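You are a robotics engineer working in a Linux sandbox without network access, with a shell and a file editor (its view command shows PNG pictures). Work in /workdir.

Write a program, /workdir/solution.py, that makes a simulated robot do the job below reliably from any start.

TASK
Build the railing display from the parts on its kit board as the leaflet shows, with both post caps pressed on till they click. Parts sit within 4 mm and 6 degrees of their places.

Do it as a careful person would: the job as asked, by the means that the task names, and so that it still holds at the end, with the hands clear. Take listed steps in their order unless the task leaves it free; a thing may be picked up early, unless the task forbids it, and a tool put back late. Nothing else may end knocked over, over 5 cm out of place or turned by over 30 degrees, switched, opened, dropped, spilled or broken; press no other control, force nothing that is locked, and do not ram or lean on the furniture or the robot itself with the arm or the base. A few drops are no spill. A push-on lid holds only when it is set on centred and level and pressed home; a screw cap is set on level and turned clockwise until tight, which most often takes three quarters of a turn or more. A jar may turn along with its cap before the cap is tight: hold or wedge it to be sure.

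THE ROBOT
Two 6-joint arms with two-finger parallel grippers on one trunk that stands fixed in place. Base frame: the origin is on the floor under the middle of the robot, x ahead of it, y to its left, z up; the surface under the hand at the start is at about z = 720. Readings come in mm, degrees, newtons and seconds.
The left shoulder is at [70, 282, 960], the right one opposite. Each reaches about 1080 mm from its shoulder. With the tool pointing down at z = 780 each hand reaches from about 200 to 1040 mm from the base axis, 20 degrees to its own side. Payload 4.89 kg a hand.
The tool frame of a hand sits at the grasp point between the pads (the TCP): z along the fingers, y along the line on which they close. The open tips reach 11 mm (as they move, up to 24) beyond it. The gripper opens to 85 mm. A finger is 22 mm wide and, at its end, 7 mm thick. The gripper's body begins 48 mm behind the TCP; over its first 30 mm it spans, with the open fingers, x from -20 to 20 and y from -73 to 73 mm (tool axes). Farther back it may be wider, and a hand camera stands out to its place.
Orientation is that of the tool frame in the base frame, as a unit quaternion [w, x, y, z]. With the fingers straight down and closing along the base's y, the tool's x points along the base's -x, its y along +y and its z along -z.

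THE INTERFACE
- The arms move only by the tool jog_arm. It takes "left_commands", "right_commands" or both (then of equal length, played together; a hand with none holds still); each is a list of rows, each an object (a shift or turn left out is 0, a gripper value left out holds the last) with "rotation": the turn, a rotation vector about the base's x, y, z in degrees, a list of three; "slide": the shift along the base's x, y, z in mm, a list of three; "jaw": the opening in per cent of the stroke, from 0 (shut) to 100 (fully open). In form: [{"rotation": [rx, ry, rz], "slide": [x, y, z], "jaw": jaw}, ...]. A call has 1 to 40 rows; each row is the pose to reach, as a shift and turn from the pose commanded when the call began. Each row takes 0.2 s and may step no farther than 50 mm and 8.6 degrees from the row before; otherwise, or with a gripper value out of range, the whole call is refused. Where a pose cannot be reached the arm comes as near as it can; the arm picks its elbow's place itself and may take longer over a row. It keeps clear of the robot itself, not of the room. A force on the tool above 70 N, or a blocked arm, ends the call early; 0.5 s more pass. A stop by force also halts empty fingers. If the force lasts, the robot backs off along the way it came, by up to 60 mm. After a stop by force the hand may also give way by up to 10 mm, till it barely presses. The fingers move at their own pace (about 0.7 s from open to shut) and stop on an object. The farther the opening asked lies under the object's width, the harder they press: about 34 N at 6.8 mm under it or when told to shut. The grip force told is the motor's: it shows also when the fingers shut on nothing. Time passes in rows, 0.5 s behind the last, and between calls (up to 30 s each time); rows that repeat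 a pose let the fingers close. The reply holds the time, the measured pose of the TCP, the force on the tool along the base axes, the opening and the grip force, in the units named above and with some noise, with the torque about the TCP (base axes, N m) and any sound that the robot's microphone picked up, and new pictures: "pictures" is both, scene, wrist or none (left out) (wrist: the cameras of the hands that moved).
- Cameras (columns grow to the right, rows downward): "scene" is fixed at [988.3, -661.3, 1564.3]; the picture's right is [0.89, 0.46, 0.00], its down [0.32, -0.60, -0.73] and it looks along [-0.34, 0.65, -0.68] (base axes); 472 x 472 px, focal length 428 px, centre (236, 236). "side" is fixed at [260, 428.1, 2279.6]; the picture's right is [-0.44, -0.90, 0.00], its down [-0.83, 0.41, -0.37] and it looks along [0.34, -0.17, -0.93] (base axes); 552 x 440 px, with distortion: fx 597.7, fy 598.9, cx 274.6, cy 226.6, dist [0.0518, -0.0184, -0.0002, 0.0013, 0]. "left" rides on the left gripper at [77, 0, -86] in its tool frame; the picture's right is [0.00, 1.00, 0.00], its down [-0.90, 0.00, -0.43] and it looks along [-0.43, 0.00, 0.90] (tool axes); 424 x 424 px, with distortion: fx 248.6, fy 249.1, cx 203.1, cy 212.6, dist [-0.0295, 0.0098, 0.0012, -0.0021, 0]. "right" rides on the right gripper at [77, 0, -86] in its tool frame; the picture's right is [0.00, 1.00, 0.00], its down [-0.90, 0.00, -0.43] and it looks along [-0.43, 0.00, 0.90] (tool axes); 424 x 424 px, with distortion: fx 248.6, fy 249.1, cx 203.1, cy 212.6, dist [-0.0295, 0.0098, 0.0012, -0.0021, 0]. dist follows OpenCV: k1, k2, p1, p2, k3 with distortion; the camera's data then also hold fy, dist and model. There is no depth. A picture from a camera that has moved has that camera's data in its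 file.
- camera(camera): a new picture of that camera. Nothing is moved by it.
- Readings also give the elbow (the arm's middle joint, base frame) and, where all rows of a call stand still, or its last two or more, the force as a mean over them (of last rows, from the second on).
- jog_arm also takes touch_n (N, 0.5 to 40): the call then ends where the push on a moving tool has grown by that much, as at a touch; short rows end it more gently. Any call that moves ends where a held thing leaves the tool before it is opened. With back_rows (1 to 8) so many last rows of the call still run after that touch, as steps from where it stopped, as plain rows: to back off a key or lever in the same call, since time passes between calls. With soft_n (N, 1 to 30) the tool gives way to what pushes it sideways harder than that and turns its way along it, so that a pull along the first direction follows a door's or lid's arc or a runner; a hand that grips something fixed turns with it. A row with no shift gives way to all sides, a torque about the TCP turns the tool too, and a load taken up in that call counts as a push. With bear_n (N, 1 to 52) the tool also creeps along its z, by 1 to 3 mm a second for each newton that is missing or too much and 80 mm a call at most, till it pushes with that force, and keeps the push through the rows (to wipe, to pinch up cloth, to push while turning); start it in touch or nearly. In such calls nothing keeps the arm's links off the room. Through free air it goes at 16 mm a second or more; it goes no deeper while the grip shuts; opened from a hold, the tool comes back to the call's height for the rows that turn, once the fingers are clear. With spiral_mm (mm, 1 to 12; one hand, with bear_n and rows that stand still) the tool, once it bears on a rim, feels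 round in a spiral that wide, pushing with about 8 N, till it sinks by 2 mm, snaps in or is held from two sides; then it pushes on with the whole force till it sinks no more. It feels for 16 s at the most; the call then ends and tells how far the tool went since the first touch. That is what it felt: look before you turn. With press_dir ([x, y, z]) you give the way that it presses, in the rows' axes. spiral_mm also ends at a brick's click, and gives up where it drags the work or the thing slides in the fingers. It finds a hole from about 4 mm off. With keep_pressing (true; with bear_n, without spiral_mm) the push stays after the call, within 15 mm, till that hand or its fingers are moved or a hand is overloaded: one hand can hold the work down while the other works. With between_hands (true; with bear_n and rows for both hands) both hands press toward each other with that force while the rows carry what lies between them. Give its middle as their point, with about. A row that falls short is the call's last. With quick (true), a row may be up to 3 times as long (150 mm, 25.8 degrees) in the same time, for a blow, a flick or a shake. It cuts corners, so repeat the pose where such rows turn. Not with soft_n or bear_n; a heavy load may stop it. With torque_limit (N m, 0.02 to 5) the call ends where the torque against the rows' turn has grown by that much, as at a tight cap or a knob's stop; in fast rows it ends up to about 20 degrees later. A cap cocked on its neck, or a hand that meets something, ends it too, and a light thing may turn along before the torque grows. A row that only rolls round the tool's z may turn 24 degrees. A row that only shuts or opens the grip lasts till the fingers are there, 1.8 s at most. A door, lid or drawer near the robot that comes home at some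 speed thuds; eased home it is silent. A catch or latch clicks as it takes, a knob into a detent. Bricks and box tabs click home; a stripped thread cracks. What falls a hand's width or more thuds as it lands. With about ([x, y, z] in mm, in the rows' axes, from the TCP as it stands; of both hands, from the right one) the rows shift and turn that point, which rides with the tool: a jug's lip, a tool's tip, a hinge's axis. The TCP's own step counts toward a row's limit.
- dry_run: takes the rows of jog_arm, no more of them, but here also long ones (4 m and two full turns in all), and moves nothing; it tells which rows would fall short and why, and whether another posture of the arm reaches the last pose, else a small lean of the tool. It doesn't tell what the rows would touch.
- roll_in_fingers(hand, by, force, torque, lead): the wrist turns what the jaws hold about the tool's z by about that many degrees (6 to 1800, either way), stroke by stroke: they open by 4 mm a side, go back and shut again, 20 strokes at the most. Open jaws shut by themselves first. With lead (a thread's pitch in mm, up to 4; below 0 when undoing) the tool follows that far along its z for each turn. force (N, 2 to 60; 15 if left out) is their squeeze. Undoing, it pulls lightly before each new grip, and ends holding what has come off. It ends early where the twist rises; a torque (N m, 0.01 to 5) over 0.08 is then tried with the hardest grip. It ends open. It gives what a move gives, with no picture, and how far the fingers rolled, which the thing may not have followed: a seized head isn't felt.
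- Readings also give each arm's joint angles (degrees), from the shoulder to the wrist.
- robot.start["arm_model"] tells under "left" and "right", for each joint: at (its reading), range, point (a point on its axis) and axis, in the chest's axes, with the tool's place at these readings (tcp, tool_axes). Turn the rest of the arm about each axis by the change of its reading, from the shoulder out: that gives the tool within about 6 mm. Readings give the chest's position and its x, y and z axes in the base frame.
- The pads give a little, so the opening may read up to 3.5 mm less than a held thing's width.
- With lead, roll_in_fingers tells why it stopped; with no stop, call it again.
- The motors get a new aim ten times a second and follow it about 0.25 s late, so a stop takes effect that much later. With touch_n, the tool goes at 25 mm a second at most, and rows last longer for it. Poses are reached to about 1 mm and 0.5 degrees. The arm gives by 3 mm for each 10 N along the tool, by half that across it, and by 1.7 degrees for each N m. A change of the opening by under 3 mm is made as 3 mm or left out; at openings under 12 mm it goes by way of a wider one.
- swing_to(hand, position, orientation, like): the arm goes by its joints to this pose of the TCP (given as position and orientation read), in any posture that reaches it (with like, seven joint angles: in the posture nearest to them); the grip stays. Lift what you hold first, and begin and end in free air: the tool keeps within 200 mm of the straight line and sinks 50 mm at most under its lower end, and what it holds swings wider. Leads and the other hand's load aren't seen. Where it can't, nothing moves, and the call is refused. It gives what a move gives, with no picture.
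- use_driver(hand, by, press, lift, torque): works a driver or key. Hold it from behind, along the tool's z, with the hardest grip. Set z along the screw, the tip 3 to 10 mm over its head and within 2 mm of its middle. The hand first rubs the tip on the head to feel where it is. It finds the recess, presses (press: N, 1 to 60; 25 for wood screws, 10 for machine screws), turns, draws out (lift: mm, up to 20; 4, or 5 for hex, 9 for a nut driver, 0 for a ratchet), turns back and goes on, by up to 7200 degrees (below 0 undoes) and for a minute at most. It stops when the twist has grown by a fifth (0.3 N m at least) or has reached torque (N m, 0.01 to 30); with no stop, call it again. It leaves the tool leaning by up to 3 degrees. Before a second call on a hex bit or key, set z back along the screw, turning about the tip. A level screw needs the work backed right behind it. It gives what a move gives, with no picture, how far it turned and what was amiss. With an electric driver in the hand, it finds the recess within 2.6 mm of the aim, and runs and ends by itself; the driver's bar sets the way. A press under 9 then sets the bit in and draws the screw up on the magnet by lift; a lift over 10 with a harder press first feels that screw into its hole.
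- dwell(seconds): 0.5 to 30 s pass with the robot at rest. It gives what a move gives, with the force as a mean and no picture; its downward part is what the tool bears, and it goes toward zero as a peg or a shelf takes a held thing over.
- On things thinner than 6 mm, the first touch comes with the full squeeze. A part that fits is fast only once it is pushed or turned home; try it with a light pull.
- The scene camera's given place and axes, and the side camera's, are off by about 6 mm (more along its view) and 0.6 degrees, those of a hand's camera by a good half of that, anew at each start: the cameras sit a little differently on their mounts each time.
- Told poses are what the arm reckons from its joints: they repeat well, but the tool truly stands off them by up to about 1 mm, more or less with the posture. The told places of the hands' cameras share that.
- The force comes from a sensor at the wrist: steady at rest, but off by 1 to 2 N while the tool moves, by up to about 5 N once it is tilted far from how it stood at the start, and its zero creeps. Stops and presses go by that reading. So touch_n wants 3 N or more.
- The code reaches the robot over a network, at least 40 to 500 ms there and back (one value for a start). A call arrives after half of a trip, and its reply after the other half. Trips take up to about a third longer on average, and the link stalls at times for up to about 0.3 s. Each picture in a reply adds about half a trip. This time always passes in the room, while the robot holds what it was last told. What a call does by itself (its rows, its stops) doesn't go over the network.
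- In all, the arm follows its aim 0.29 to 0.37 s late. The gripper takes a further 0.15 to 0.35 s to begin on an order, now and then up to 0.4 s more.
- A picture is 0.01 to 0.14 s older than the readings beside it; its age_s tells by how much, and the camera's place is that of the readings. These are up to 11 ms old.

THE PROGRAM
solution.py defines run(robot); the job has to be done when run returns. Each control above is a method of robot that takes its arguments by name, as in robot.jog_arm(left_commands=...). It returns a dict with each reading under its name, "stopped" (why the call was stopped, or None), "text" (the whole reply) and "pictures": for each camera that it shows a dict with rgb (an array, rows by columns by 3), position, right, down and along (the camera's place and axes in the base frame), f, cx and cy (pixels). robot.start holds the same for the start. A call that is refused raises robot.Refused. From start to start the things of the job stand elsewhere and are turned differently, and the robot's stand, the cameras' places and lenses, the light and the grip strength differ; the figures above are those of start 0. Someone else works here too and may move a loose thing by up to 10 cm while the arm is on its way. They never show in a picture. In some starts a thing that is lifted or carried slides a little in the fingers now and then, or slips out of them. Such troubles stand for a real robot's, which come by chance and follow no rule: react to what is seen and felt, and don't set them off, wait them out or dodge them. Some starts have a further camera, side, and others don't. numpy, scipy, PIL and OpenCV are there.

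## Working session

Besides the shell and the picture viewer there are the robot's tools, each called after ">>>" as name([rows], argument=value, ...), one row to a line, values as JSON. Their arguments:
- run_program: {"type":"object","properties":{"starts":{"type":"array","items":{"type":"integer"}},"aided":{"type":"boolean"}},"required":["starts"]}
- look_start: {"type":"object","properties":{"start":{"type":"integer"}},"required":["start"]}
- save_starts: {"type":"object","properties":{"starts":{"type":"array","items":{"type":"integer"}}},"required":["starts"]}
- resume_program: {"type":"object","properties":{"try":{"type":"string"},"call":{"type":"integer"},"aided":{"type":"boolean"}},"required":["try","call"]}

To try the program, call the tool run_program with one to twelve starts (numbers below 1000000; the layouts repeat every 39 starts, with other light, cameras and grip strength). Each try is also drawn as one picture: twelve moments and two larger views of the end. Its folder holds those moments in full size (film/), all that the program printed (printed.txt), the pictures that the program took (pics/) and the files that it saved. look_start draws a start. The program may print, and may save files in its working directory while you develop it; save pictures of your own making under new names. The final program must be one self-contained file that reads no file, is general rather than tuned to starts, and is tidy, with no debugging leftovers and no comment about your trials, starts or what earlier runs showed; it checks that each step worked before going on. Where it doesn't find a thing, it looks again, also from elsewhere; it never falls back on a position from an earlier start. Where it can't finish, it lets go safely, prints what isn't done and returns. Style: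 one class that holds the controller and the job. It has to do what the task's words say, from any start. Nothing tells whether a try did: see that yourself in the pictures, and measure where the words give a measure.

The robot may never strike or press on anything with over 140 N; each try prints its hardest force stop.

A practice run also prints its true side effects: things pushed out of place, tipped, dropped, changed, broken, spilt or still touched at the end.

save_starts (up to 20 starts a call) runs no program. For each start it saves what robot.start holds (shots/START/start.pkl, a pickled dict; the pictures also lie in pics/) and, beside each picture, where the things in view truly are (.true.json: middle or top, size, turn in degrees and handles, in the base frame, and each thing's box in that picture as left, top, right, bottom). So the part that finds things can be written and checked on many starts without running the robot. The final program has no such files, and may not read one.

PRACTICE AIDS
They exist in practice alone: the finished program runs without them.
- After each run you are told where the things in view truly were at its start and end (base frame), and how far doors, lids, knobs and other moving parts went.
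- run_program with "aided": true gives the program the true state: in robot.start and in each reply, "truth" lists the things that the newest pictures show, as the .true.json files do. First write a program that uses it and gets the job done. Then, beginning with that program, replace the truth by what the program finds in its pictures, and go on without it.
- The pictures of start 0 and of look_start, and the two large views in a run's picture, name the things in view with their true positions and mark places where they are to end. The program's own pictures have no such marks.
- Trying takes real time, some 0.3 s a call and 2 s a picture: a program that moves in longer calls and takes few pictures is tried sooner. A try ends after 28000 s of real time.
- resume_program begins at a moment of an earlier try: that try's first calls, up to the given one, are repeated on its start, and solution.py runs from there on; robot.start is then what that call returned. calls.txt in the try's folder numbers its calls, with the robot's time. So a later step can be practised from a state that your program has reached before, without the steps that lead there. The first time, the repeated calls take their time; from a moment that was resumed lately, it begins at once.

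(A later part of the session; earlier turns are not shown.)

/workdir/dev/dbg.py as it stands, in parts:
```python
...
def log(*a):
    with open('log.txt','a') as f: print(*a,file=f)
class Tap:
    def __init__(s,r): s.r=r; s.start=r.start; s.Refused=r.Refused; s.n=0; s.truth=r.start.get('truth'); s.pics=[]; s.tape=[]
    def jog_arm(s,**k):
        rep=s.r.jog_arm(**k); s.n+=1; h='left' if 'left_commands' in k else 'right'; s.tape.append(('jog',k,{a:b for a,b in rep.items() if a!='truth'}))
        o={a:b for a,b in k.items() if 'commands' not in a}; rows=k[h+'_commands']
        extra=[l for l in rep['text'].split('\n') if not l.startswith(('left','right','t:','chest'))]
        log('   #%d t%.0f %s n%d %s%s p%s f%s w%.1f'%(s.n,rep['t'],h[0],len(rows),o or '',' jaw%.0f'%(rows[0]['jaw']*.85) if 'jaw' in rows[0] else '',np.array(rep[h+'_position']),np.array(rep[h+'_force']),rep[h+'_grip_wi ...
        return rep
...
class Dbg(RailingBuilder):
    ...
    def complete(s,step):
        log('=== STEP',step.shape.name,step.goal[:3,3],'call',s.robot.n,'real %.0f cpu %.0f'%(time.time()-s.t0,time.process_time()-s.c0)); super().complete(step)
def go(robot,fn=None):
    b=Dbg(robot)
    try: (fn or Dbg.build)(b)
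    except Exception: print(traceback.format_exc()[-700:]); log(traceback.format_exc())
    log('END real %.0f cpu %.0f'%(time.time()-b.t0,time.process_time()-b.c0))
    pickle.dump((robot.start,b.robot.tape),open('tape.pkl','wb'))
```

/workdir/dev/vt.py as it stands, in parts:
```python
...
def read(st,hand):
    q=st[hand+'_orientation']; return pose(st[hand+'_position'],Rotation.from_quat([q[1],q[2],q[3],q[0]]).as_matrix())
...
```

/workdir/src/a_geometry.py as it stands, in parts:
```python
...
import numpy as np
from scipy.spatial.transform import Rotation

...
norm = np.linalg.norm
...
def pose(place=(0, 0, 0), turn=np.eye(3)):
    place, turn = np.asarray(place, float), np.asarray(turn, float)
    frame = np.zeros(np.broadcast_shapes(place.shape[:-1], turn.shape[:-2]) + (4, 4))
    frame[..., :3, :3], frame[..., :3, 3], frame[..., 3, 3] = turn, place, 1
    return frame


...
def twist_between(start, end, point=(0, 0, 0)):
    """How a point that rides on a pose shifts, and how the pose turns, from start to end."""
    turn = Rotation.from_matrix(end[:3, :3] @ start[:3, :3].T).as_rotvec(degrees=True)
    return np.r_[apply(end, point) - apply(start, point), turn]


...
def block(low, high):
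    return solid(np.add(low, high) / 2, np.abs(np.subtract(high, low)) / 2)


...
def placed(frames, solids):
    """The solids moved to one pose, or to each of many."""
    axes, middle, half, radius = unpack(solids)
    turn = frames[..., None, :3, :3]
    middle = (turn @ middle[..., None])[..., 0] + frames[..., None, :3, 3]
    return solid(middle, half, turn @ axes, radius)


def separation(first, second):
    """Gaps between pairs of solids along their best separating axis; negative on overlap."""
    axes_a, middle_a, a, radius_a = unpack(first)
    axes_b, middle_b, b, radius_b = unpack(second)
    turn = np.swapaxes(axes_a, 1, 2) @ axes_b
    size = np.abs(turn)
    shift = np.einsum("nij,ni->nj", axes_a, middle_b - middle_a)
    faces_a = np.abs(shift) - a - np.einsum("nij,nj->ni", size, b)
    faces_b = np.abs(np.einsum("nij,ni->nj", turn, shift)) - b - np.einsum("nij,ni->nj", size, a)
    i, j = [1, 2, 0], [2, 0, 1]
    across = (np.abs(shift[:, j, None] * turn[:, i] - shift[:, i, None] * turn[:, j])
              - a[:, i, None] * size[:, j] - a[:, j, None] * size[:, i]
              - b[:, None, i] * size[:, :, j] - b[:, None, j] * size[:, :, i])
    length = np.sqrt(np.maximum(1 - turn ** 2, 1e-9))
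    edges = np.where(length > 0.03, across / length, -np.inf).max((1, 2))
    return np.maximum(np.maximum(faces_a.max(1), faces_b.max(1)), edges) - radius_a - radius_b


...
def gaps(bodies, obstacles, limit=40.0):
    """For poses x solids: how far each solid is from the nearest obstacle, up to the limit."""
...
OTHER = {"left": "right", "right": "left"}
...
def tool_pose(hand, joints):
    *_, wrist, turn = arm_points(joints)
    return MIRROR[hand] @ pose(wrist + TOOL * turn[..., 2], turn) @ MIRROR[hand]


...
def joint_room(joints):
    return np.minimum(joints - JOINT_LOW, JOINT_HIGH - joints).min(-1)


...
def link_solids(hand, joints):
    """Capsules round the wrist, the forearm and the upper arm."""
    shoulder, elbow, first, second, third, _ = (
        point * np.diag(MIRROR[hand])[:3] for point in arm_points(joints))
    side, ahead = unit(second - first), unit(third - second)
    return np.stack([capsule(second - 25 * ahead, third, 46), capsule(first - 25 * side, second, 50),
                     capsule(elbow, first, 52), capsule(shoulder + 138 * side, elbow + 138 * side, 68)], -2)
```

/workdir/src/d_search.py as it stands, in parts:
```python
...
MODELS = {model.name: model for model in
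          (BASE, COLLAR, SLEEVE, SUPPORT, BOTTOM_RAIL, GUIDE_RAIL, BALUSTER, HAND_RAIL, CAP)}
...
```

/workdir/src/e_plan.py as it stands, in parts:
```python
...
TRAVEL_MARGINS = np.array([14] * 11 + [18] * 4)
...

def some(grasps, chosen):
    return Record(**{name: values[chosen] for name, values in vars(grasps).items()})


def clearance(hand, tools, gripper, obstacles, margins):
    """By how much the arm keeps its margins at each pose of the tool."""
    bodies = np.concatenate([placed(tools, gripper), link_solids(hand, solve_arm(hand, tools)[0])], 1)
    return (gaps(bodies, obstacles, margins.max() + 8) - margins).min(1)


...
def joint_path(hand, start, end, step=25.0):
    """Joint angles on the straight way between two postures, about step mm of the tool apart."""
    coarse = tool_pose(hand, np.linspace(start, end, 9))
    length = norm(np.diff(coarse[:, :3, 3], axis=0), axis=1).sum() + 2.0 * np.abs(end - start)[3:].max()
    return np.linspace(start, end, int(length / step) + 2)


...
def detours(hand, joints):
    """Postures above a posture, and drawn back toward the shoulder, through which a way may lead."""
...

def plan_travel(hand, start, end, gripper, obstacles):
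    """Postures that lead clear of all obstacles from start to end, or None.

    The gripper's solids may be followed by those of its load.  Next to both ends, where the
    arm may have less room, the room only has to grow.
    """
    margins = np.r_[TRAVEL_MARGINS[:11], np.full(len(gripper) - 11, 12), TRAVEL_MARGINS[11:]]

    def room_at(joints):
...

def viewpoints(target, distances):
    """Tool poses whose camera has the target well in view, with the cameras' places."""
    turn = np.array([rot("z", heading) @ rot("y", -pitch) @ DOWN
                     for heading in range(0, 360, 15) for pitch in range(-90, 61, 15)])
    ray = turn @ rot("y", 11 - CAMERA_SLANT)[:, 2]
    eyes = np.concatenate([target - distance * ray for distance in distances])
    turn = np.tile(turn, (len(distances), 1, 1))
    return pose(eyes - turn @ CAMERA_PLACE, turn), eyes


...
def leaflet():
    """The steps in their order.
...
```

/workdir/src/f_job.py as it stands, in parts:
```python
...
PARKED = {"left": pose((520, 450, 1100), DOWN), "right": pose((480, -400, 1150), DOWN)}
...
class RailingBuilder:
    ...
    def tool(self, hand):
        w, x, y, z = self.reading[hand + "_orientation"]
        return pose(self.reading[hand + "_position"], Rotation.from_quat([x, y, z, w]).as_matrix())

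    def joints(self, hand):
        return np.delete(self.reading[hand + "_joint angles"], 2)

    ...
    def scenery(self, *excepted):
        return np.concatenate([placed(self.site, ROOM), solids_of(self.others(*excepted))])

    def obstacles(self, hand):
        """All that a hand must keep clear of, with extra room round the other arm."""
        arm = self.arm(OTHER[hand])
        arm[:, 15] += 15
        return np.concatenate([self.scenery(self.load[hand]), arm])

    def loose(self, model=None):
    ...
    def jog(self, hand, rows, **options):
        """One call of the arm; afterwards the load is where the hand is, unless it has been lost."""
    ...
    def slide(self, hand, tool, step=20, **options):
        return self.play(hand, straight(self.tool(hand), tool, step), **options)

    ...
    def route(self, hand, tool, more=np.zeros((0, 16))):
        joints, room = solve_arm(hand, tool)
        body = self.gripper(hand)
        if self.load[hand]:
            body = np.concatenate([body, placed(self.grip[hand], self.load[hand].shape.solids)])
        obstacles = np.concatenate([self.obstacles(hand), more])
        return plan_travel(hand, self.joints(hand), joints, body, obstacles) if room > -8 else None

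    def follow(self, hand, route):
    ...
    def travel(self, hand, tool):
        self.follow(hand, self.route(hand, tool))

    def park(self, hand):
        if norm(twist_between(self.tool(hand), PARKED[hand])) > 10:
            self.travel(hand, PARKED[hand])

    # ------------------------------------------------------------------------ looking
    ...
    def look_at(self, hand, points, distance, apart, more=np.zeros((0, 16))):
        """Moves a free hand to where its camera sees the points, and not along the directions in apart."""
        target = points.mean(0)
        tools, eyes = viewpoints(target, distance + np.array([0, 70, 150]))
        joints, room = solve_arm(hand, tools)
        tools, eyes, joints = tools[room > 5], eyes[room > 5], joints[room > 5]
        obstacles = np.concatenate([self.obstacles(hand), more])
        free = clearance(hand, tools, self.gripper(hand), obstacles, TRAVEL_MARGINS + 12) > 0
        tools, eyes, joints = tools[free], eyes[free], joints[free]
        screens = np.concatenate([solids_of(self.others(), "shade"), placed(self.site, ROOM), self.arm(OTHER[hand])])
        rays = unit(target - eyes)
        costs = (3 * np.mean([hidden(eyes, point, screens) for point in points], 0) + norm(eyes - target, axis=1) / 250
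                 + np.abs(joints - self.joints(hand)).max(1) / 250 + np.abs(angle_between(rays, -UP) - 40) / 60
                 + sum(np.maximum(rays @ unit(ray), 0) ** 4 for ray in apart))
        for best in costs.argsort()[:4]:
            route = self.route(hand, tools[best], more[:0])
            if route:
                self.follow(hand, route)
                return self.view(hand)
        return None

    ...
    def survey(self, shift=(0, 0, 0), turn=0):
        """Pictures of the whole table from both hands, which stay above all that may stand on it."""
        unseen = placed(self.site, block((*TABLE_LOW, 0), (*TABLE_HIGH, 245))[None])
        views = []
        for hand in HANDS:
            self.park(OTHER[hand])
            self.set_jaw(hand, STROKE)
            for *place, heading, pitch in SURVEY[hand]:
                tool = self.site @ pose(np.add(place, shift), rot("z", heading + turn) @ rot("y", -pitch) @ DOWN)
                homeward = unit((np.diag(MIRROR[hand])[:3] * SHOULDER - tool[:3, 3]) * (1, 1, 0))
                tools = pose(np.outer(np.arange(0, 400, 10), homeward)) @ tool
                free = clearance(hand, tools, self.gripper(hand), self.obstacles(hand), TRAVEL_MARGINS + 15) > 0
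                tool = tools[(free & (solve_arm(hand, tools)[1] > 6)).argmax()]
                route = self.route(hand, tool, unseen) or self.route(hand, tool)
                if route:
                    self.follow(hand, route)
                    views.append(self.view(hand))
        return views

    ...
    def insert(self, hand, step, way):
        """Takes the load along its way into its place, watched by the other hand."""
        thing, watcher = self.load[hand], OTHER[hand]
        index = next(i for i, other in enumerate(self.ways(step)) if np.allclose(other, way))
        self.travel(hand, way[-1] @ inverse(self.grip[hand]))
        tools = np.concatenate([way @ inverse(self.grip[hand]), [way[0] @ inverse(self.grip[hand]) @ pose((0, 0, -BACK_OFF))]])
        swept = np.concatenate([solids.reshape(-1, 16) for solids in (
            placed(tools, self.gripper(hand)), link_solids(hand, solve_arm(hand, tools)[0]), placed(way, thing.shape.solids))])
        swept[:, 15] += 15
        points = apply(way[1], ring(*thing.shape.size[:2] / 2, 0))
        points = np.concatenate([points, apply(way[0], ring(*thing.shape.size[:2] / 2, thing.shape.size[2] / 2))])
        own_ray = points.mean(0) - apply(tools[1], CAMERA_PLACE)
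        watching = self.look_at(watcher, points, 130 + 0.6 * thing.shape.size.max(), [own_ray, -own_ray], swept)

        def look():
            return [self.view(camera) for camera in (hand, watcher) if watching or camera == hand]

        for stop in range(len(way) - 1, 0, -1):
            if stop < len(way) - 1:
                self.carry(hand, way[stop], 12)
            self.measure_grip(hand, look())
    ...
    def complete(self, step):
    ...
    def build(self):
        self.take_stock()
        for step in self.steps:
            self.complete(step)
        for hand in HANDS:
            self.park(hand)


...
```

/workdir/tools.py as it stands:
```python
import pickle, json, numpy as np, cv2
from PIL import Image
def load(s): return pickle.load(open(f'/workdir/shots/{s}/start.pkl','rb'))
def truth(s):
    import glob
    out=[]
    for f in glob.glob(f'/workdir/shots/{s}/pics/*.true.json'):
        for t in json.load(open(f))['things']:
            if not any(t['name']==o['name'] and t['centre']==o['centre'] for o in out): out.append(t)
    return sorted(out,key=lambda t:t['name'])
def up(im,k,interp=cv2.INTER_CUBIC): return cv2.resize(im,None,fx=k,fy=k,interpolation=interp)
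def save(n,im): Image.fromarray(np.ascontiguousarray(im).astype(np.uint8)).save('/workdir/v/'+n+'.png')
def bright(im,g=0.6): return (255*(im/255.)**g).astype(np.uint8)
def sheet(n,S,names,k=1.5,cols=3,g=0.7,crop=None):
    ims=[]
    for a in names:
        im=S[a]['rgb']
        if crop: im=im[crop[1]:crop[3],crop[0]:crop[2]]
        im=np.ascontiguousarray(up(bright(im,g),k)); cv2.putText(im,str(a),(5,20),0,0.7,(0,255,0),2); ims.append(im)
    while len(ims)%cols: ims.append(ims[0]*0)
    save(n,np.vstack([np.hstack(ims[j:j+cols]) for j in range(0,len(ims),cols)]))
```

View /workdir/runs/008_start0/film.png

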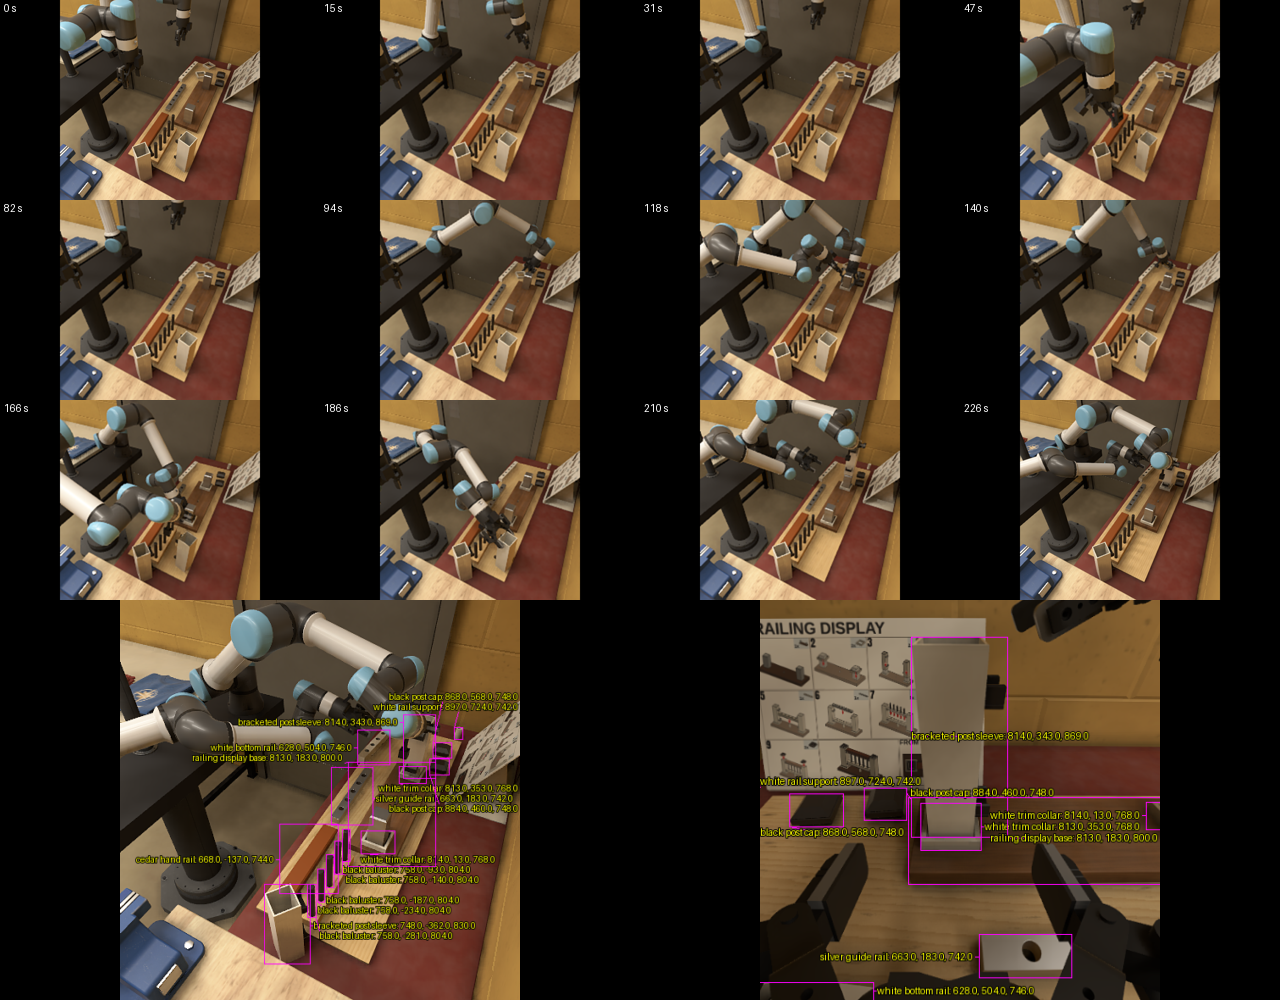

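View /workdir/runs/008_start0/o084_sleeve.jpg

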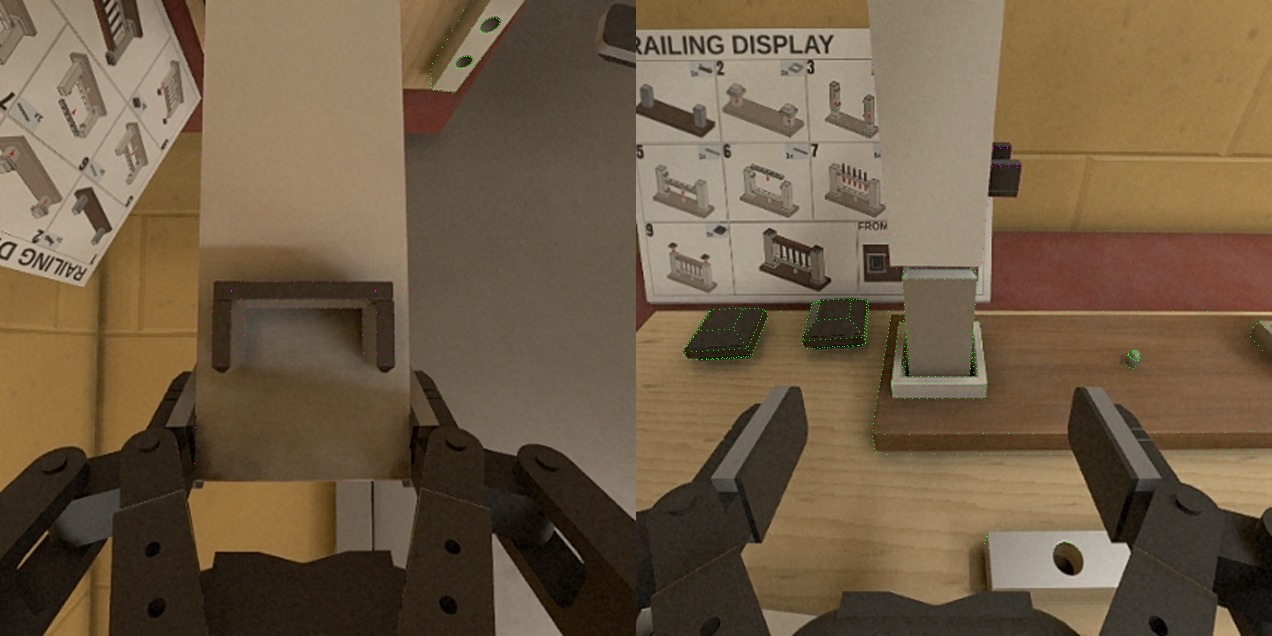

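```bash
cd /workdir && head -5 runs/008_start0/calls.txt | cut -c1-200; sed -n 88,95p runs/008_start0/calls.txt | cut -c1-200; grep "#44" runs/008_start0/log.txt; python - <<'E'
t=open('src/e_plan.py').read()
i=t.index('def plan_travel'); j=t.index('def viewpoints')
t=t[:i]+'''def plan_travel(hand, start, end, gripper, groups):
    """Postures that lead from start to end clear of several groups of obstacles, or None.

    The gripper's solids may be followed by those of its load.  Next to both ends, where the
    arm may have less room, the room only has to grow.  The shortest way through a net of
    postures is checked leg by leg; blocked legs are struck out, and the net grows as needed.
    """
    margins = np.r_[TRAVEL_MARGINS[:11], np.full(len(gripper) - 11, 12), TRAVEL_MARGINS[11:]]

    def room_at(joints):
        tools = tool_pose(hand, joints)
        bodies = np.concatenate([placed(tools, gripper), link_solids(hand, joints)], 1)
        return tools[:, :3, 3], np.hstack([gaps(bodies, group, margins.max()) - margins for group in groups])

    ends, end_room = room_at(np.array([start, end]))

    def clear(joints):
        places, room = room_at(joints)
        needed = (end_room[:, None] - 1 + 0.15 * norm(places - ends[:, None], axis=2)[..., None]).min(0)
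        return (room >= np.minimum(needed, 0) - 1e-6).all(1)

    random, checked = np.random.default_rng(0), {}
    nodes, more = np.array([start, end]), np.array(detours(hand, start) + detours(hand, end) + [end])
    for spread in (8, 15, 25, 25):
        nodes = np.concatenate([nodes, more[clear(more)]])
        steps = np.abs(nodes[:, None] - nodes) * (1, 1, 1, 0.6, 0.6, 0.4)
        lengths = norm(steps, axis=2) ** 1.1 + 15
        for _ in range(300):
            for leg in [leg for leg, free in checked.items() if not free]:
                lengths[leg] = lengths[leg[::-1]] = 0
            before, route = dijkstra(lengths, indices=1, return_predecessors=True)[1], [0]
            while route[-1] > 1 or route == [0]:
                route.append(before[route[-1]])
            if route[-1] < 0:
                break
            for leg in map(tuple, np.sort(list(zip(route, route[1:])))):
                if leg not in checked:
                    checked[leg] = clear(joint_path(hand, *nodes[list(leg)], 12)).all()
                if not checked[leg]:
                    break
            else:
                return nodes[route]
        pairs = nodes[random.integers(len(nodes), size=(2, 60))]
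        more = pairs[0] + (pairs[1] - pairs[0]) * random.random((60, 1)) ** 3 + random.normal(0, spread, (60, 6))
        more = more[joint_room(more) > 0]
    return None


'''+t[j:]
i=t.index('def some('); j=t.index('def clearance')
t=t[:i]+t[j:]
open('src/e_plan.py','w').write(t)
def sub(f,a,b,n=1):
    t=open(f).read(); assert t.count(a)>=1,(f,a); open(f,'w').write(t.replace(a,b))
sub('src/a_geometry.py','from scipy.spatial','from scipy.sparse.csgraph import dijkstra\nfrom scipy.spatial')
f='src/f_job.py'
sub(f,'''        obstacles = np.concatenate([self.obstacles(hand), more])
        return plan_travel(hand, self.joints(hand), joints, body, obstacles) if room > -8 else None
''','''        ground = placed(self.site, block((*TABLE_LOW, 0), (*TABLE_HIGH, 50))[None])
        groups = [self.scenery(self.load[hand]), self.other_arm(hand), ground, more]
        return plan_travel(hand, self.joints(hand), joints, body, groups) if room > -8 else None
''')
sub(f,'''    def obstacles(self, hand):
        """All that a hand must keep clear of, with extra room round the other arm."""
        arm = self.arm(OTHER[hand])
        arm[:, 15] += 15
        return np.concatenate([self.scenery(self.load[hand]), arm])
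''','''    def other_arm(self, hand):
        return padded(self.arm(OTHER[hand]), 15)

    def obstacles(self, hand):
        return np.concatenate([self.scenery(self.load[hand]), self.other_arm(hand)])
''')
sub(f,'''        swept[:, 15] += 15
''','')
sub(f,'[own_ray, -own_ray], swept)','[own_ray, -own_ray], padded(swept, 15))')
sub(f,'more[:0])','more)')
sub(f,'''            if route:
                self.follow(hand, route)
                return''','''            if route is not None:
                self.follow(hand, route)
                return''')
sub(f,'''                route = self.route(hand, tool, unseen) or self.route(hand, tool)
                if route:
''','''                route = self.route(hand, tool, unseen)
                if route is not None:
''')
sub(f,'''        if norm(twist_between(self.tool(hand), PARKED[hand])) > 10:
            self.travel(hand, PARKED[hand])
''','''        """Takes a hand out of the way; if the other one bars the way, that one goes first."""
        if norm(twist_between(self.tool(hand), PARKED[hand])) > 10:
            route = self.route(hand, PARKED[hand])
            if route is None:
                self.travel(OTHER[hand], PARKED[OTHER[hand]])
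                route = self.route(hand, PARKED[hand])
            self.follow(hand, route)
''')
sub('src/a_geometry.py','''def separation(''','''def padded(solids, room):
    return solids + room * np.eye(16)[15]


def separation(''')
f='dev/dbg.py'
sub(f,'''time.process_time()-s.c0)); super().complete(step)
''','''time.process_time()-s.c0)); s.save(); super().complete(step)
    def save(s):
        class P(pickle.Pickler):
            def persistent_id(_,o): return o.name if isinstance(o,Record) and hasattr(o,'symmetry') else None
        with open('state%03d.pkl'%s.robot.n,'wb') as f: P(f).dump({k:v for k,v in vars(s).items() if k not in('robot','t0','c0','reading')}|{'reading':{k:v for k,v in s.reading.items() if k not in('pictures','truth')}})
    def restore(s,run,call):
        import glob
        class U(pickle.Unpickler):
            def persistent_load(_,n): return MODELS[n]
        vars(s).update(U(open(glob.glob('/workdir/runs/%s*/state%03d.pkl'%(run,call))[0],'rb')).load()); s.robot.n=call
        old=s.steps; s.steps=leaflet()
        for a,b in zip(old,s.steps): b.thing=a.thing
    def route(s,hand,*a):
        t0=time.process_time(); r=super().route(hand,*a); dt=time.process_time()-t0
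        if r is None or dt>1.5: log('  route',hand,None if r is None else len(r),'cpu %.1f'%dt)
        return r
def resumed(run,call):
    def fn(b):
        b.restore(run,call); b.take_stock=lambda:None; b.save=lambda b=b,f=Dbg.save:(vars(b).pop('take_stock',0),vars(b).pop('save'),f(b)); b.build()
    return fn
''')
sub(f,'''    def jog_arm(s,**k):''','''    def __getattr__(s,n): return getattr(s.r,n)
    def jog_arm(s,**k):''')
sub(f,"""rep['stopped'] or '',' | '.join(extra)[:300])""","""(rep['stopped'] or '').split('; the commanded')[0].replace('the force on the tool changed by as much as was asked','TOUCH'),' | '.join(l for l in extra if l not in (rep['stopped'] or '') and not l.startswith('stopped'))[:300])""")
sub('src/f_job.py','''        for step in self.steps:
            self.complete(step)''','''        for step in self.steps:
            if not step.thing:
                self.complete(step)''')
E
python - <<'E'
import pickle
s,t=pickle.load(open('/workdir/runs/008_start0/tape.pkl','rb'))
print(t[43][2]['text']); print(t[43][2].keys())
E
```

```text
1 3.9 s jog_arm
2 5.0 s jog_arm
3 8.1 s jog_arm
4 8.2 s camera
5 11.2 s jog_arm
88 225.4 s jog_arm
89 225.6 s camera
90 225.8 s camera
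   #44 t118 l n31 {'touch_n': 5.0} p[812.9 382.9 781.2] f[ 1.5 -0.7  2.9] w74.0 stopped in row 31 (left hand): the force on the tool changed by as much as was asked; the commanded pose now lies on the row's line, as far along as the tool got stopped in row 31 (left hand): the force on the tool changed by as much as was asked; the commanded pose now lies on the row's line, as far along as the tool got
t: 118.0
left_position: [812.9, 382.9, 781.2]
left_orientation: [-0.176, -0.681, 0.688, -0.177]
left_force: [1.5, -0.7, 2.9]
left_torque: [0.09, 0.23, -0.07]
left_grip_width: 74.0
left_grasp_force: 29.5
left_joint angles: [-16.2, 50.0, 0.0, 75.1, 116.2, 62.4, 71.1]
left_elbow: [373.9, 503.9, 1233.0]
right_position: [744.9, 284.0, 941.8]
right_orientation: [0.353, -0.353, 0.854, 0.145]
right_force: [2.1, 2.0, -0.5]
right_torque: [-0.19, 0.2, -0.09]
right_grip_width: 85.2
right_grasp_force: 0.0
right_joint angles: [36.5, 58.5, 0.0, 52.2, 155.3, 84.2, -6.0]
right_elbow: [346.9, -198.8, 1182.0]
left joints allow a turn about the tool's z of: [240.0, -100.0]
chest position: [-0.1, 0.1, 960.0]
chest axes: [[1.0, 0.0, 0.0], [0.0, 1.0, 0.0], [0.0, 0.0, 1.0]]
stopped in row 31 (left hand): the force on the tool changed by as much as was asked; the commanded pose now lies on the row's line, as far along as the tool got
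dict_keys(['stopped', 'text', 't', 'left_position', 'left_orientation', 'left_force', 'left_torque', 'left_grip_width', 'left_grasp_force', 'left_joint angles', 'left_elbow', 'right_position', 'right_orientation', 'right_force', 'right_torque', 'right_grip_width', 'right_grasp_force', 'right_joint angles', 'right_elbow', "left joints allow a turn about the tool's z of", 'chest position', 'chest axes', 'stopped in row 31 (left hand)', 'pictures'])
```

>>> run_program(starts=[0], aided=true)

```text
start 0: the program ran to its end; ended at 341 s after 127 calls; force stops 0; side effects: railing foot is still touched; picture: runs/009_start0/film.png
truly, at the start (base frame, mm): white trim collar middle [731.0, 506.0, 740.0], turned 125.0 degrees; bracketed post sleeve middle [879.0, -242.0, 841.0], turned 166.0 degrees; white trim collar middle [747.0, 663.0, 740.0], turned -27.0 degrees; bracketed post sleeve middle [748.0, -362.0, 830.0], turned 52.0 degrees; white rail support middle [897.0, 724.0, 742.0], turned 157.0 degrees; white bottom rail middle [628.0, 504.0, 746.0], turned -96.0 degrees; silver guide rail middle [663.0, 183.0, 742.0], turned -90.0 degrees; black baluster middle [758.0, -93.0, 804.0], turned -90.0 degrees; black baluster middle [758.0, -140.0, 804.0], turned -90.0 degrees; black baluster middle [758.0, -187.0, 804.0], turned -90.0 degrees; black baluster middle [758.0, -234.0, 804.0], turned -90.0 degrees; black baluster middle [758.0, -281.0, 804.0], turned -90.0 degrees; cedar hand rail middle [668.0, -137.0, 744.0], turned -90.0 degrees; black post cap middle [884.0, 460.0, 748.0], turned -85.0 degrees; black post cap middle [868.0, 568.0, 748.0], turned -85.0 degrees; railing display base middle [813.0, 183.0, 800.0], turned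 -90.0 degrees
truly, at the end (base frame, mm): white trim collar middle [814.0, 12.0, 768.0], turned 180.0 degrees; bracketed post sleeve middle [814.0, 344.0, 869.0], turned -90.0 degrees; white trim collar middle [813.0, 353.0, 768.0], turned -90.0 degrees; bracketed post sleeve middle [813.0, 22.0, 869.0], turned 90.0 degrees; white rail support middle [814.0, 182.0, 793.0], turned 112.0 degrees; white bottom rail middle [628.0, 504.0, 746.0], turned -96.0 degrees; silver guide rail middle [663.0, 183.0, 742.0], turned -90.0 degrees; black baluster middle [758.0, -93.0, 804.0], turned -90.0 degrees; black baluster middle [758.0, -140.0, 804.0], turned -90.0 degrees; black baluster middle [758.0, -187.0, 804.0], turned -90.0 degrees; black baluster middle [758.0, -234.0, 804.0], turned -90.0 degrees; black baluster middle [758.0, -281.0, 804.0], turned -90.0 degrees; cedar hand rail middle [668.0, -137.0, 744.0], turned -90.0 degrees; black post cap middle [884.0, 460.0, 748.0], turned -85.0 degrees; black post cap middle [868.0, 568.0, 748.0], turned -85.0 degrees; railing display base middle [813.0, 183.0, 800.0], turned -90.0 degrees
truly, parts that move: vice jaw slides from 0 (shut) to 80 (open) mm: -0 at the start, -0 to -0 on the way, -0 at the end
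support: the support is stuck 11.9 mm above its place
"/workdir/dev/dbg.py", line 63, in complete
    log('=== STEP',step.shape.name,step.goal[:3,3],'call',s.robot.n,'real %.0f cpu %.0f'%(time.time()-s.t0,time.process_time()-s.c0)); s.save(); super().complete(step)
                                                                                                                                                 ~~~~~~~~~~~~~~~~^^^^^^
  File "/workdir/src/f_job.py", line 450, in complete
    self.insert(hand, step, way)
    ~~~~~~~~~~~^^^^^^^^^^^^^^^^^
  File "/workdir/src/f_job.py", line 430, in insert
    raise RuntimeError(f"the {thing.shape.name} is stuck {left:.1f} mm above its place")
RuntimeError: the support is stuck 11.9 mm above its place
```

```bash
cd /workdir && sed -n '/STEP sleeve \[   0/,/Traceback/p' runs/009_start0/log.txt | cut -c1-200 | grep -v "found" | head -100; ls runs/009_start0 | tr '\n' ' '
```

```text
=== STEP sleeve [   0. -170.   28.] call 89 real 128 cpu 28
PICK left sleeve at [ -70.1 -552.3   99.1] sup 0.87 tint 0.82 seen 628 vs truth [ 0.4 -0.9  0.4] yaw 52.3/52 tilt 0.1/0 grasp [  0.    7.9 207.9] z [ 0.6 -0.4 -0.7] x [-0.6  0.4 -0.7]
  route right 4 cpu 2.3
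   #90 t244 r n40  p[ 317.4 -339.9  904.7] f[-1.6 -0.8  1. ] w85.2  
   #91 t250 r n24  p[ 480.2 -400.5 1150.7] f[ 0.3 -0.2 -0.5] w85.2  
   #92 t251 l n1  jaw68 p[814.1 280.4 997.6] f[ 0.2  0.2 -0.5] w68.5  
   #93 t258 l n34  p[ 696.8 -334.8  977.9] f[ 2.2 -1.1  0.5] w68.5  
 review [('sle', array([-1.5,  0.6, -0.4,  0.1,  0.1, -0.3]))]  []
   #95 t260 l n1  p[ 704.3 -340.6  966.7] f[ 1.4 -0.6 -0.2] w68.5  
   #96 t263 l n12 {'touch_n': 6} p[ 735.9 -364.6  927.7] f[ 1.3 -0.4  0.7] w68.5  
   #97 t265 l n1  jaw46 p[ 735.9 -364.5  927.5] f[ 1.7 -0.2  0.5] w56.0  
   #98 t267 l n5  p[ 736.  -364.3  972.8] f[ 1.8 -0.6 -2.7] w56.0  
 measure #99 sleeve at [ -71.5 -551.5  144.1] sup 0.81 tint 0.84 seen 85 vs truth [-0.9 -0.2  0.4] yaw 51.8/52 tilt 0.1/0 drift [array([ 0.2, -0.4,  0.1])]
 grip change [ 0.  -0.5 -0.7 -0.3  0.   0.1]
   #100 t273 l n27  p[ 804.8   12.7 1084.5] f[ 0.4 -0.5 -2.5] w56.0  
   #101 t279 r n22  p[ 851.2 -132.7  946.8] f[-0.2 -0.7 -0.8] w85.2  
 measure #104 sleeve at [  -0.2 -169.9  256.2] sup 0.89 tint 0.70 seen 141 vs truth [-0.4  0.4  0.2] yaw 90.3/91 tilt 0.1/0 drift [array([ 0.8, -0. ,  0.3]), array([ 0.4, -0.4,  0.3])]
 grip change [-0.4  0.6  0.  -0.2  0.1 -0.2]
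   #105 t281 l n1  p[ 805.    12.5 1083.8] f[ 0.4 -0.5 -2.7] w56.0  
   #106 t288 l n31 {'touch_n': 9.0} p[805.2  12.5 966.8] f[0.2 0.4 1.5] w56.0  
   #107 t290 l n1  jaw68 p[805.1  12.5 966.7] f[ 1.  -0.2 -1. ] w68.5  
   #108 t292 l n6  p[ 756.    13.4 1013.6] f[ 0.8 -0.4 -0.4] w68.5  
 measure #110 sleeve at [   0.2 -170.   138.2] sup 0.86 tint 0.78 seen 234 vs truth [-0.  -0.7  0.2] yaw 89.7/90 tilt 0.1/0 drift [array([ 0.7, -0.6,  0.2]), array([ 0.2, -0.5,  0.5])]
=== STEP support [ 0.  0. 28.] call 110 real 161 cpu 31
PICK left support at [ 84.4 541.7  11.2] sup 0.94 tint 0.94 seen 288 vs truth [-0.4  0.  -0. ] yaw 0.1/157 tilt 0.1/0 grasp [-2.9 -2.9 37.1] z [ 0.2  0.2 -1. ] x [-0.7 -0.7 -0.3]
   #111 t299 r n22  p[ 480.8 -400.4 1149.9] f[1.  0.2 0.6] w85.2  
   #112 t300 l n1  jaw36 p[ 756.1   13.4 1013.7] f[ 0.7 -0.1 -0.8] w36.5  
   #113 t309 l n36  p[880.3 708.5 824.3] f[ 0.1  0.1 -0.1] w36.5  
 review []  []
   #115 t310 l n1  p[883.9 710.1 809.9] f[-0.5 -0.5  0.1] w36.5  
   #116 t313 l n11 {'touch_n': 6} p[893.1 720.4 756.9] f[-0.1 -0.1  0.1] w36.5  
   #117 t314 l n1  jaw14 p[893.  720.6 756.8] f[ 0.2 -0.4  0.1] w23.5  
   #118 t316 l n5  p[892.7 720.5 801.3] f[ 0.3 -0.5 -1.2] w23.5  
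 measure #119 support at [ 83.  541.5  56.7] sup 0.71 tint 0.46 seen 53 vs truth [-1.8 -0.2  0.4] yaw 0.5/157 tilt 0.6/0 drift [array([0.3, 0.2, 0.1])]
 grip change [-0.2  0.6 -0.7 -0.2 -0.3  0.1]
   #120 t325 l n37  p[808.3 181.6 819.5] f[0.4 0.2 0.6] w23.5  
   #121 t334 r n40  p[570.2 107.3 849.4] f[ 0.7  4.9 -0.4] w85.2  
   #122 t336 r n8  p[608.7 182.8 836.8] f[-0.6  5.3 -0.4] w85.2  
 measure #125 support at [-0.7 -0.6 74.8] sup 0.81 tint 0.69 seen 115 vs truth [-2.  -0.3  0.8] yaw 0.1/112 tilt 0.2/1 drift [array([-0. , -0.3,  0.4]), array([-0.5, -0.1, -0.2])]
 grip change [ 0.4 -0.6 -0.2 -0.1  0.1  0. ]
   #126 t338 l n1  p[809.2 182.3 819.9] f[ 0.9 -0.2 -0.3] w23.5  
   #127 t341 l n13 {'touch_n': 5.0} p[808.9 182.6 807.2] f[ 0.6  0.1 -0.4] w23.5 stopped in row 9 (left hand): TOUCH 
Traceback (most recent call last):
calls.txt film film.png log.txt o028_search.jpg o037_collar.jpg o042_collar.jpg o048_collar.jpg o057_collar.jpg o062_collar.jpg o068_collar.jpg o077_sleeve.jpg o083_sleeve.jpg o089_sleeve.jpg o099_sleeve.jpg o104_sleeve.jpg o110_sleeve.jpg o119_support.jpg o125_support.jpg pics printed.txt solution.py state028.pkl state048.pkl state068.pkl state089.pkl state110.pkl tape.pkl 
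```

```bash
cd /workdir && python - <<'E'
import sys; sys.path[:0]=['dev']
import pickle
from tools import *
s,t=pickle.load(open('/workdir/runs/009_start0/tape.pkl','rb'))
a=t[123][2]['pictures']['left']['rgb']; b=t[124][2]['pictures']['right']['rgb']
o=cv2.imread('runs/009_start0/o125_support.jpg')[...,::-1]
save('t',np.vstack([o,np.hstack([cv2.resize(bright(a[180:392,100:312],.7),(636,636),interpolation=cv2.INTER_CUBIC),cv2.resize(bright(b[100:312,100:312],.7),(636,636),interpolation=cv2.INTER_CUBIC)])]))
E
```

```text
(no output)
```

View /workdir/v/t.png

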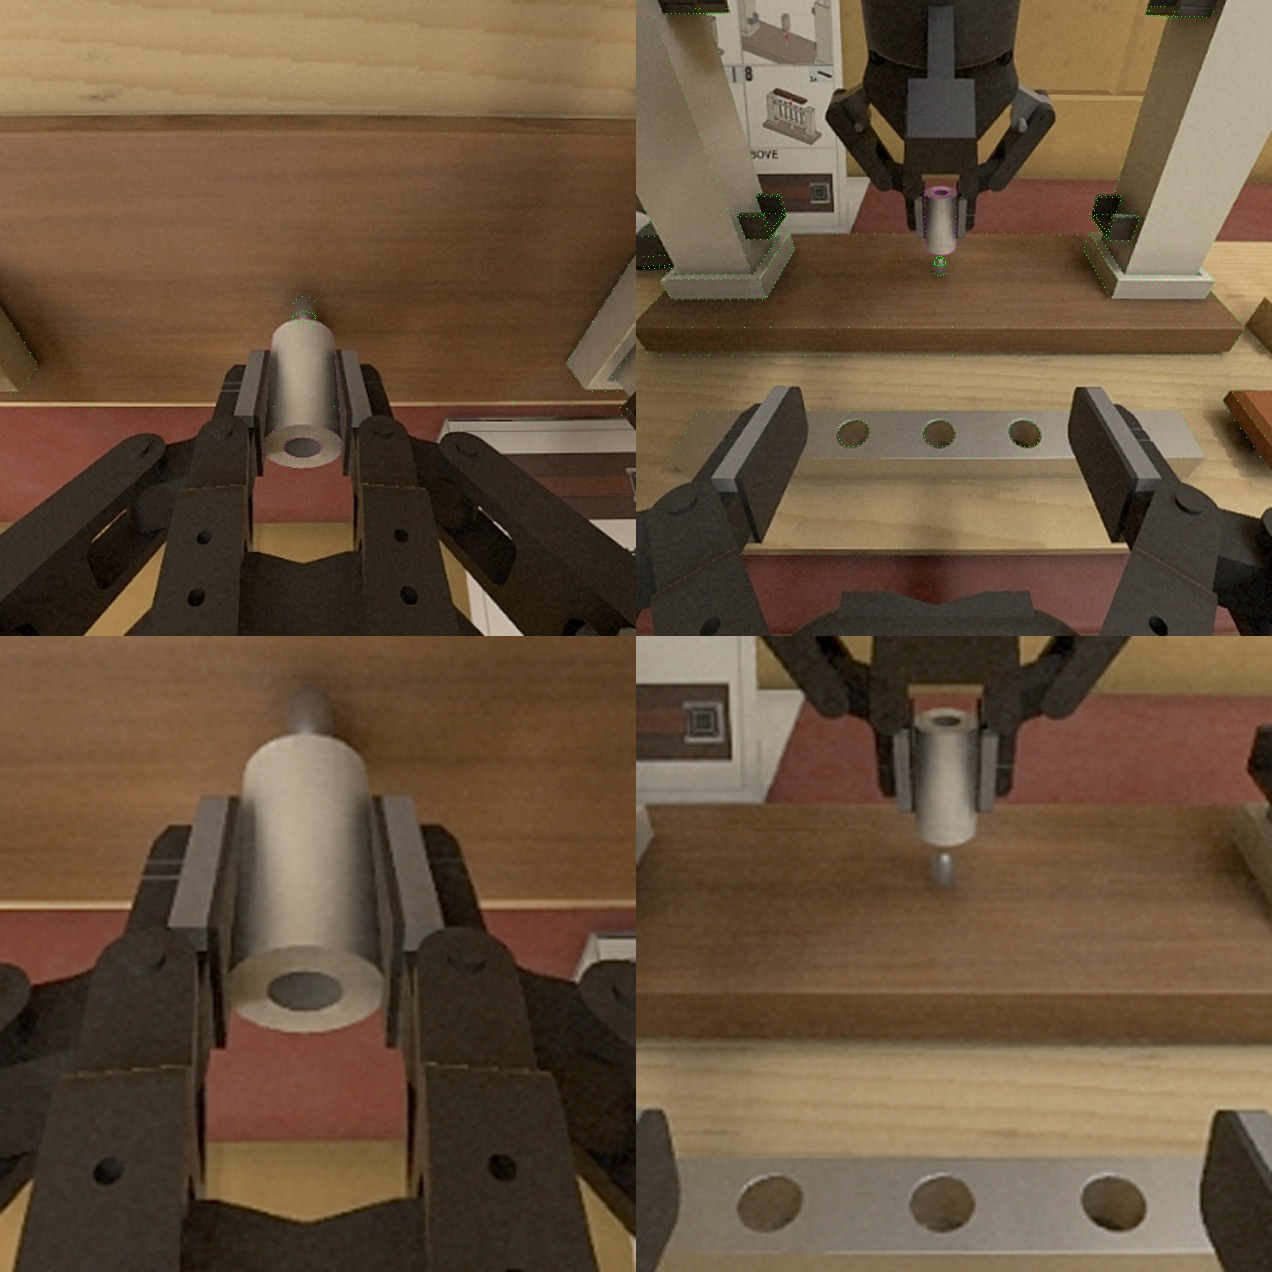

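```bash
cd /workdir && cat > solution.py <<'E'
import sys; sys.path.insert(0,'/workdir/dev')
from dbg import *
def exp(b):
    def J(rows,**k):
        b.jog('left',rows,**k); r=b.reading
        print(k,np.array(r['left_position']),np.array(r['left_force']),r['left_torque'],r['t'],[l for l in r['text'].split('\n')[19:] if not l.startswith('chest')])
    T=b.tool('left')
    J([{}]*3)
    J([{}]*5,bear_n=8,press_dir=[0,0,-1])
    J([{}]*3)
    b.slide('left',pose((0,0,8))@T); b.slide('left',pose((2,1,6))@T)
    J([{'slide':[0,0,-2*i]} for i in range(1,11)],touch_n=4)
    J([{}]*5,bear_n=8,spiral_mm=4,press_dir=[0,0,-1])
    J([{}]*3)
    b.slide('left',pose((0,0,8))@T); b.slide('left',pose((0,0,6))@T)
    J([{'slide':[0,0,-2*i]} for i in range(1,10)],soft_n=2)
    J([{}]*3)
    b.slide('left',pose((0,0,8))@T); b.slide('left',pose((1,0,6))@T)
    J([{'slide':[0,0,-2*i]} for i in range(1,10)],soft_n=2,touch_n=10)
    J([{}]*3)
def run(robot): go(robot,exp)
E
```

```text
(no output)
```

>>> resume_program(try="009_start0", call=127, aided=true)

```text
start 0: the program ran to its end; ended at 369 s after 16 calls; force stops 0; side effects: railing foot is still touched; picture: runs/010_start0/film.png
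truly, at the start (base frame, mm): white trim collar middle [731.0, 506.0, 740.0], turned 125.0 degrees; bracketed post sleeve middle [879.0, -242.0, 841.0], turned 166.0 degrees; white trim collar middle [747.0, 663.0, 740.0], turned -27.0 degrees; bracketed post sleeve middle [748.0, -362.0, 830.0], turned 52.0 degrees; white rail support middle [897.0, 724.0, 742.0], turned 157.0 degrees; white bottom rail middle [628.0, 504.0, 746.0], turned -96.0 degrees; silver guide rail middle [663.0, 183.0, 742.0], turned -90.0 degrees; black baluster middle [758.0, -93.0, 804.0], turned -90.0 degrees; black baluster middle [758.0, -140.0, 804.0], turned -90.0 degrees; black baluster middle [758.0, -187.0, 804.0], turned -90.0 degrees; black baluster middle [758.0, -234.0, 804.0], turned -90.0 degrees; black baluster middle [758.0, -281.0, 804.0], turned -90.0 degrees; cedar hand rail middle [668.0, -137.0, 744.0], turned -90.0 degrees; black post cap middle [884.0, 460.0, 748.0], turned -85.0 degrees; black post cap middle [868.0, 568.0, 748.0], turned -85.0 degrees; railing display base middle [813.0, 183.0, 800.0], turned -90.0 degrees
truly, at the end (base frame, mm): white trim collar middle [814.0, 12.0, 768.0], turned 180.0 degrees; bracketed post sleeve middle [814.0, 344.0, 869.0], turned -90.0 degrees; white trim collar middle [813.0, 353.0, 768.0], turned -90.0 degrees; bracketed post sleeve middle [813.0, 22.0, 869.0], turned 90.0 degrees; white rail support middle [814.0, 183.0, 781.0], turned 111.0 degrees; white bottom rail middle [628.0, 504.0, 746.0], turned -96.0 degrees; silver guide rail middle [663.0, 183.0, 742.0], turned -90.0 degrees; black baluster middle [758.0, -93.0, 804.0], turned -90.0 degrees; black baluster middle [758.0, -140.0, 804.0], turned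 -90.0 degrees; black baluster middle [758.0, -187.0, 804.0], turned -90.0 degrees; black baluster middle [758.0, -234.0, 804.0], turned -90.0 degrees; black baluster middle [758.0, -281.0, 804.0], turned -90.0 degrees; cedar hand rail middle [668.0, -137.0, 744.0], turned -90.0 degrees; black post cap middle [884.0, 460.0, 748.0], turned -85.0 degrees; black post cap middle [868.0, 568.0, 748.0], turned -85.0 degrees; railing display base middle [813.0, 183.0, 800.0], turned -90.0 degrees
truly, parts that move: vice jaw slides from 0 (shut) to 80 (open) mm: -0 at the start, -0 to -0 on the way, -0 at the end
{} [809.  182.4 807.2] [ 0.2  0.2 -0.1] [0.0, 0.08, 0.01] 342.5 ["left joints allow a turn about the tool's z of: [180.0, -160.0]"]
{'bear_n': 8, 'press_dir': [0, 0, -1]} [808.8 182.4 796. ] [-2.4  0.3  9.5] [0.09, 0.02, 0.02] 344.4 ["left joints allow a turn about the tool's z of: [180.0, -160.0]"]
{} [808.8 182.4 796. ] [-2.2  0.3  9.4] [0.08, 0.01, 0.01] 345.9 ["left joints allow a turn about the tool's z of: [180.0, -160.0]"]
{'touch_n': 4} [811.3 183.5 809.9] [ 0.3 -0.5  0.8] [0.05, 0.03, 0.02] 349.6 ["stopped in row 5 (left hand): the force on the tool changed by as much as was asked; the commanded pose now lies on the row's line, as far along as the tool got"]
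{'bear_n': 8, 'spiral_mm': 4, 'press_dir': [0, 0, -1]} [808.5 182.2 795.8] [ 0.4 -0.3  1.4] [0.04, 0.15, 0.03] 355.0 ["left joints allow a turn about the tool's z of: [180.0, -160.0]", 'the left tool went since the first touch: [-2.7, -1.5, -13.9]', 'stopped in row 5 (left hand): it sank and bears again, or is held from two sides; the commanded pose is now the measured one']
{} [808.5 182.2 795.8] [ 0.5 -0.3  0.8] [0.04, 0.14, 0.04] 356.5 ["left joints allow a turn about the tool's z of: [180.0, -160.0]"]
{'soft_n': 2} [808.5 182.4 796. ] [ 0.5 -0.9  0.8] [0.14, 0.09, 0.05] 361.2 []
{} [808.5 182.4 796. ] [ 0.8 -1.   1. ] [0.14, 0.08, 0.05] 362.8 ["left joints allow a turn about the tool's z of: [180.0, -160.0]"]
{'soft_n': 2, 'touch_n': 10} [808.8 182.6 795.9] [-0.2  0.   1.7] [0.01, 0.03, 0.0] 367.5 []
{} [808.8 182.6 795.9] [ 0.4 -0.2  2.1] [0.05, 0.03, 0.01] 369.0 ["left joints allow a turn about the tool's z of: [180.0, -160.0]"]
```

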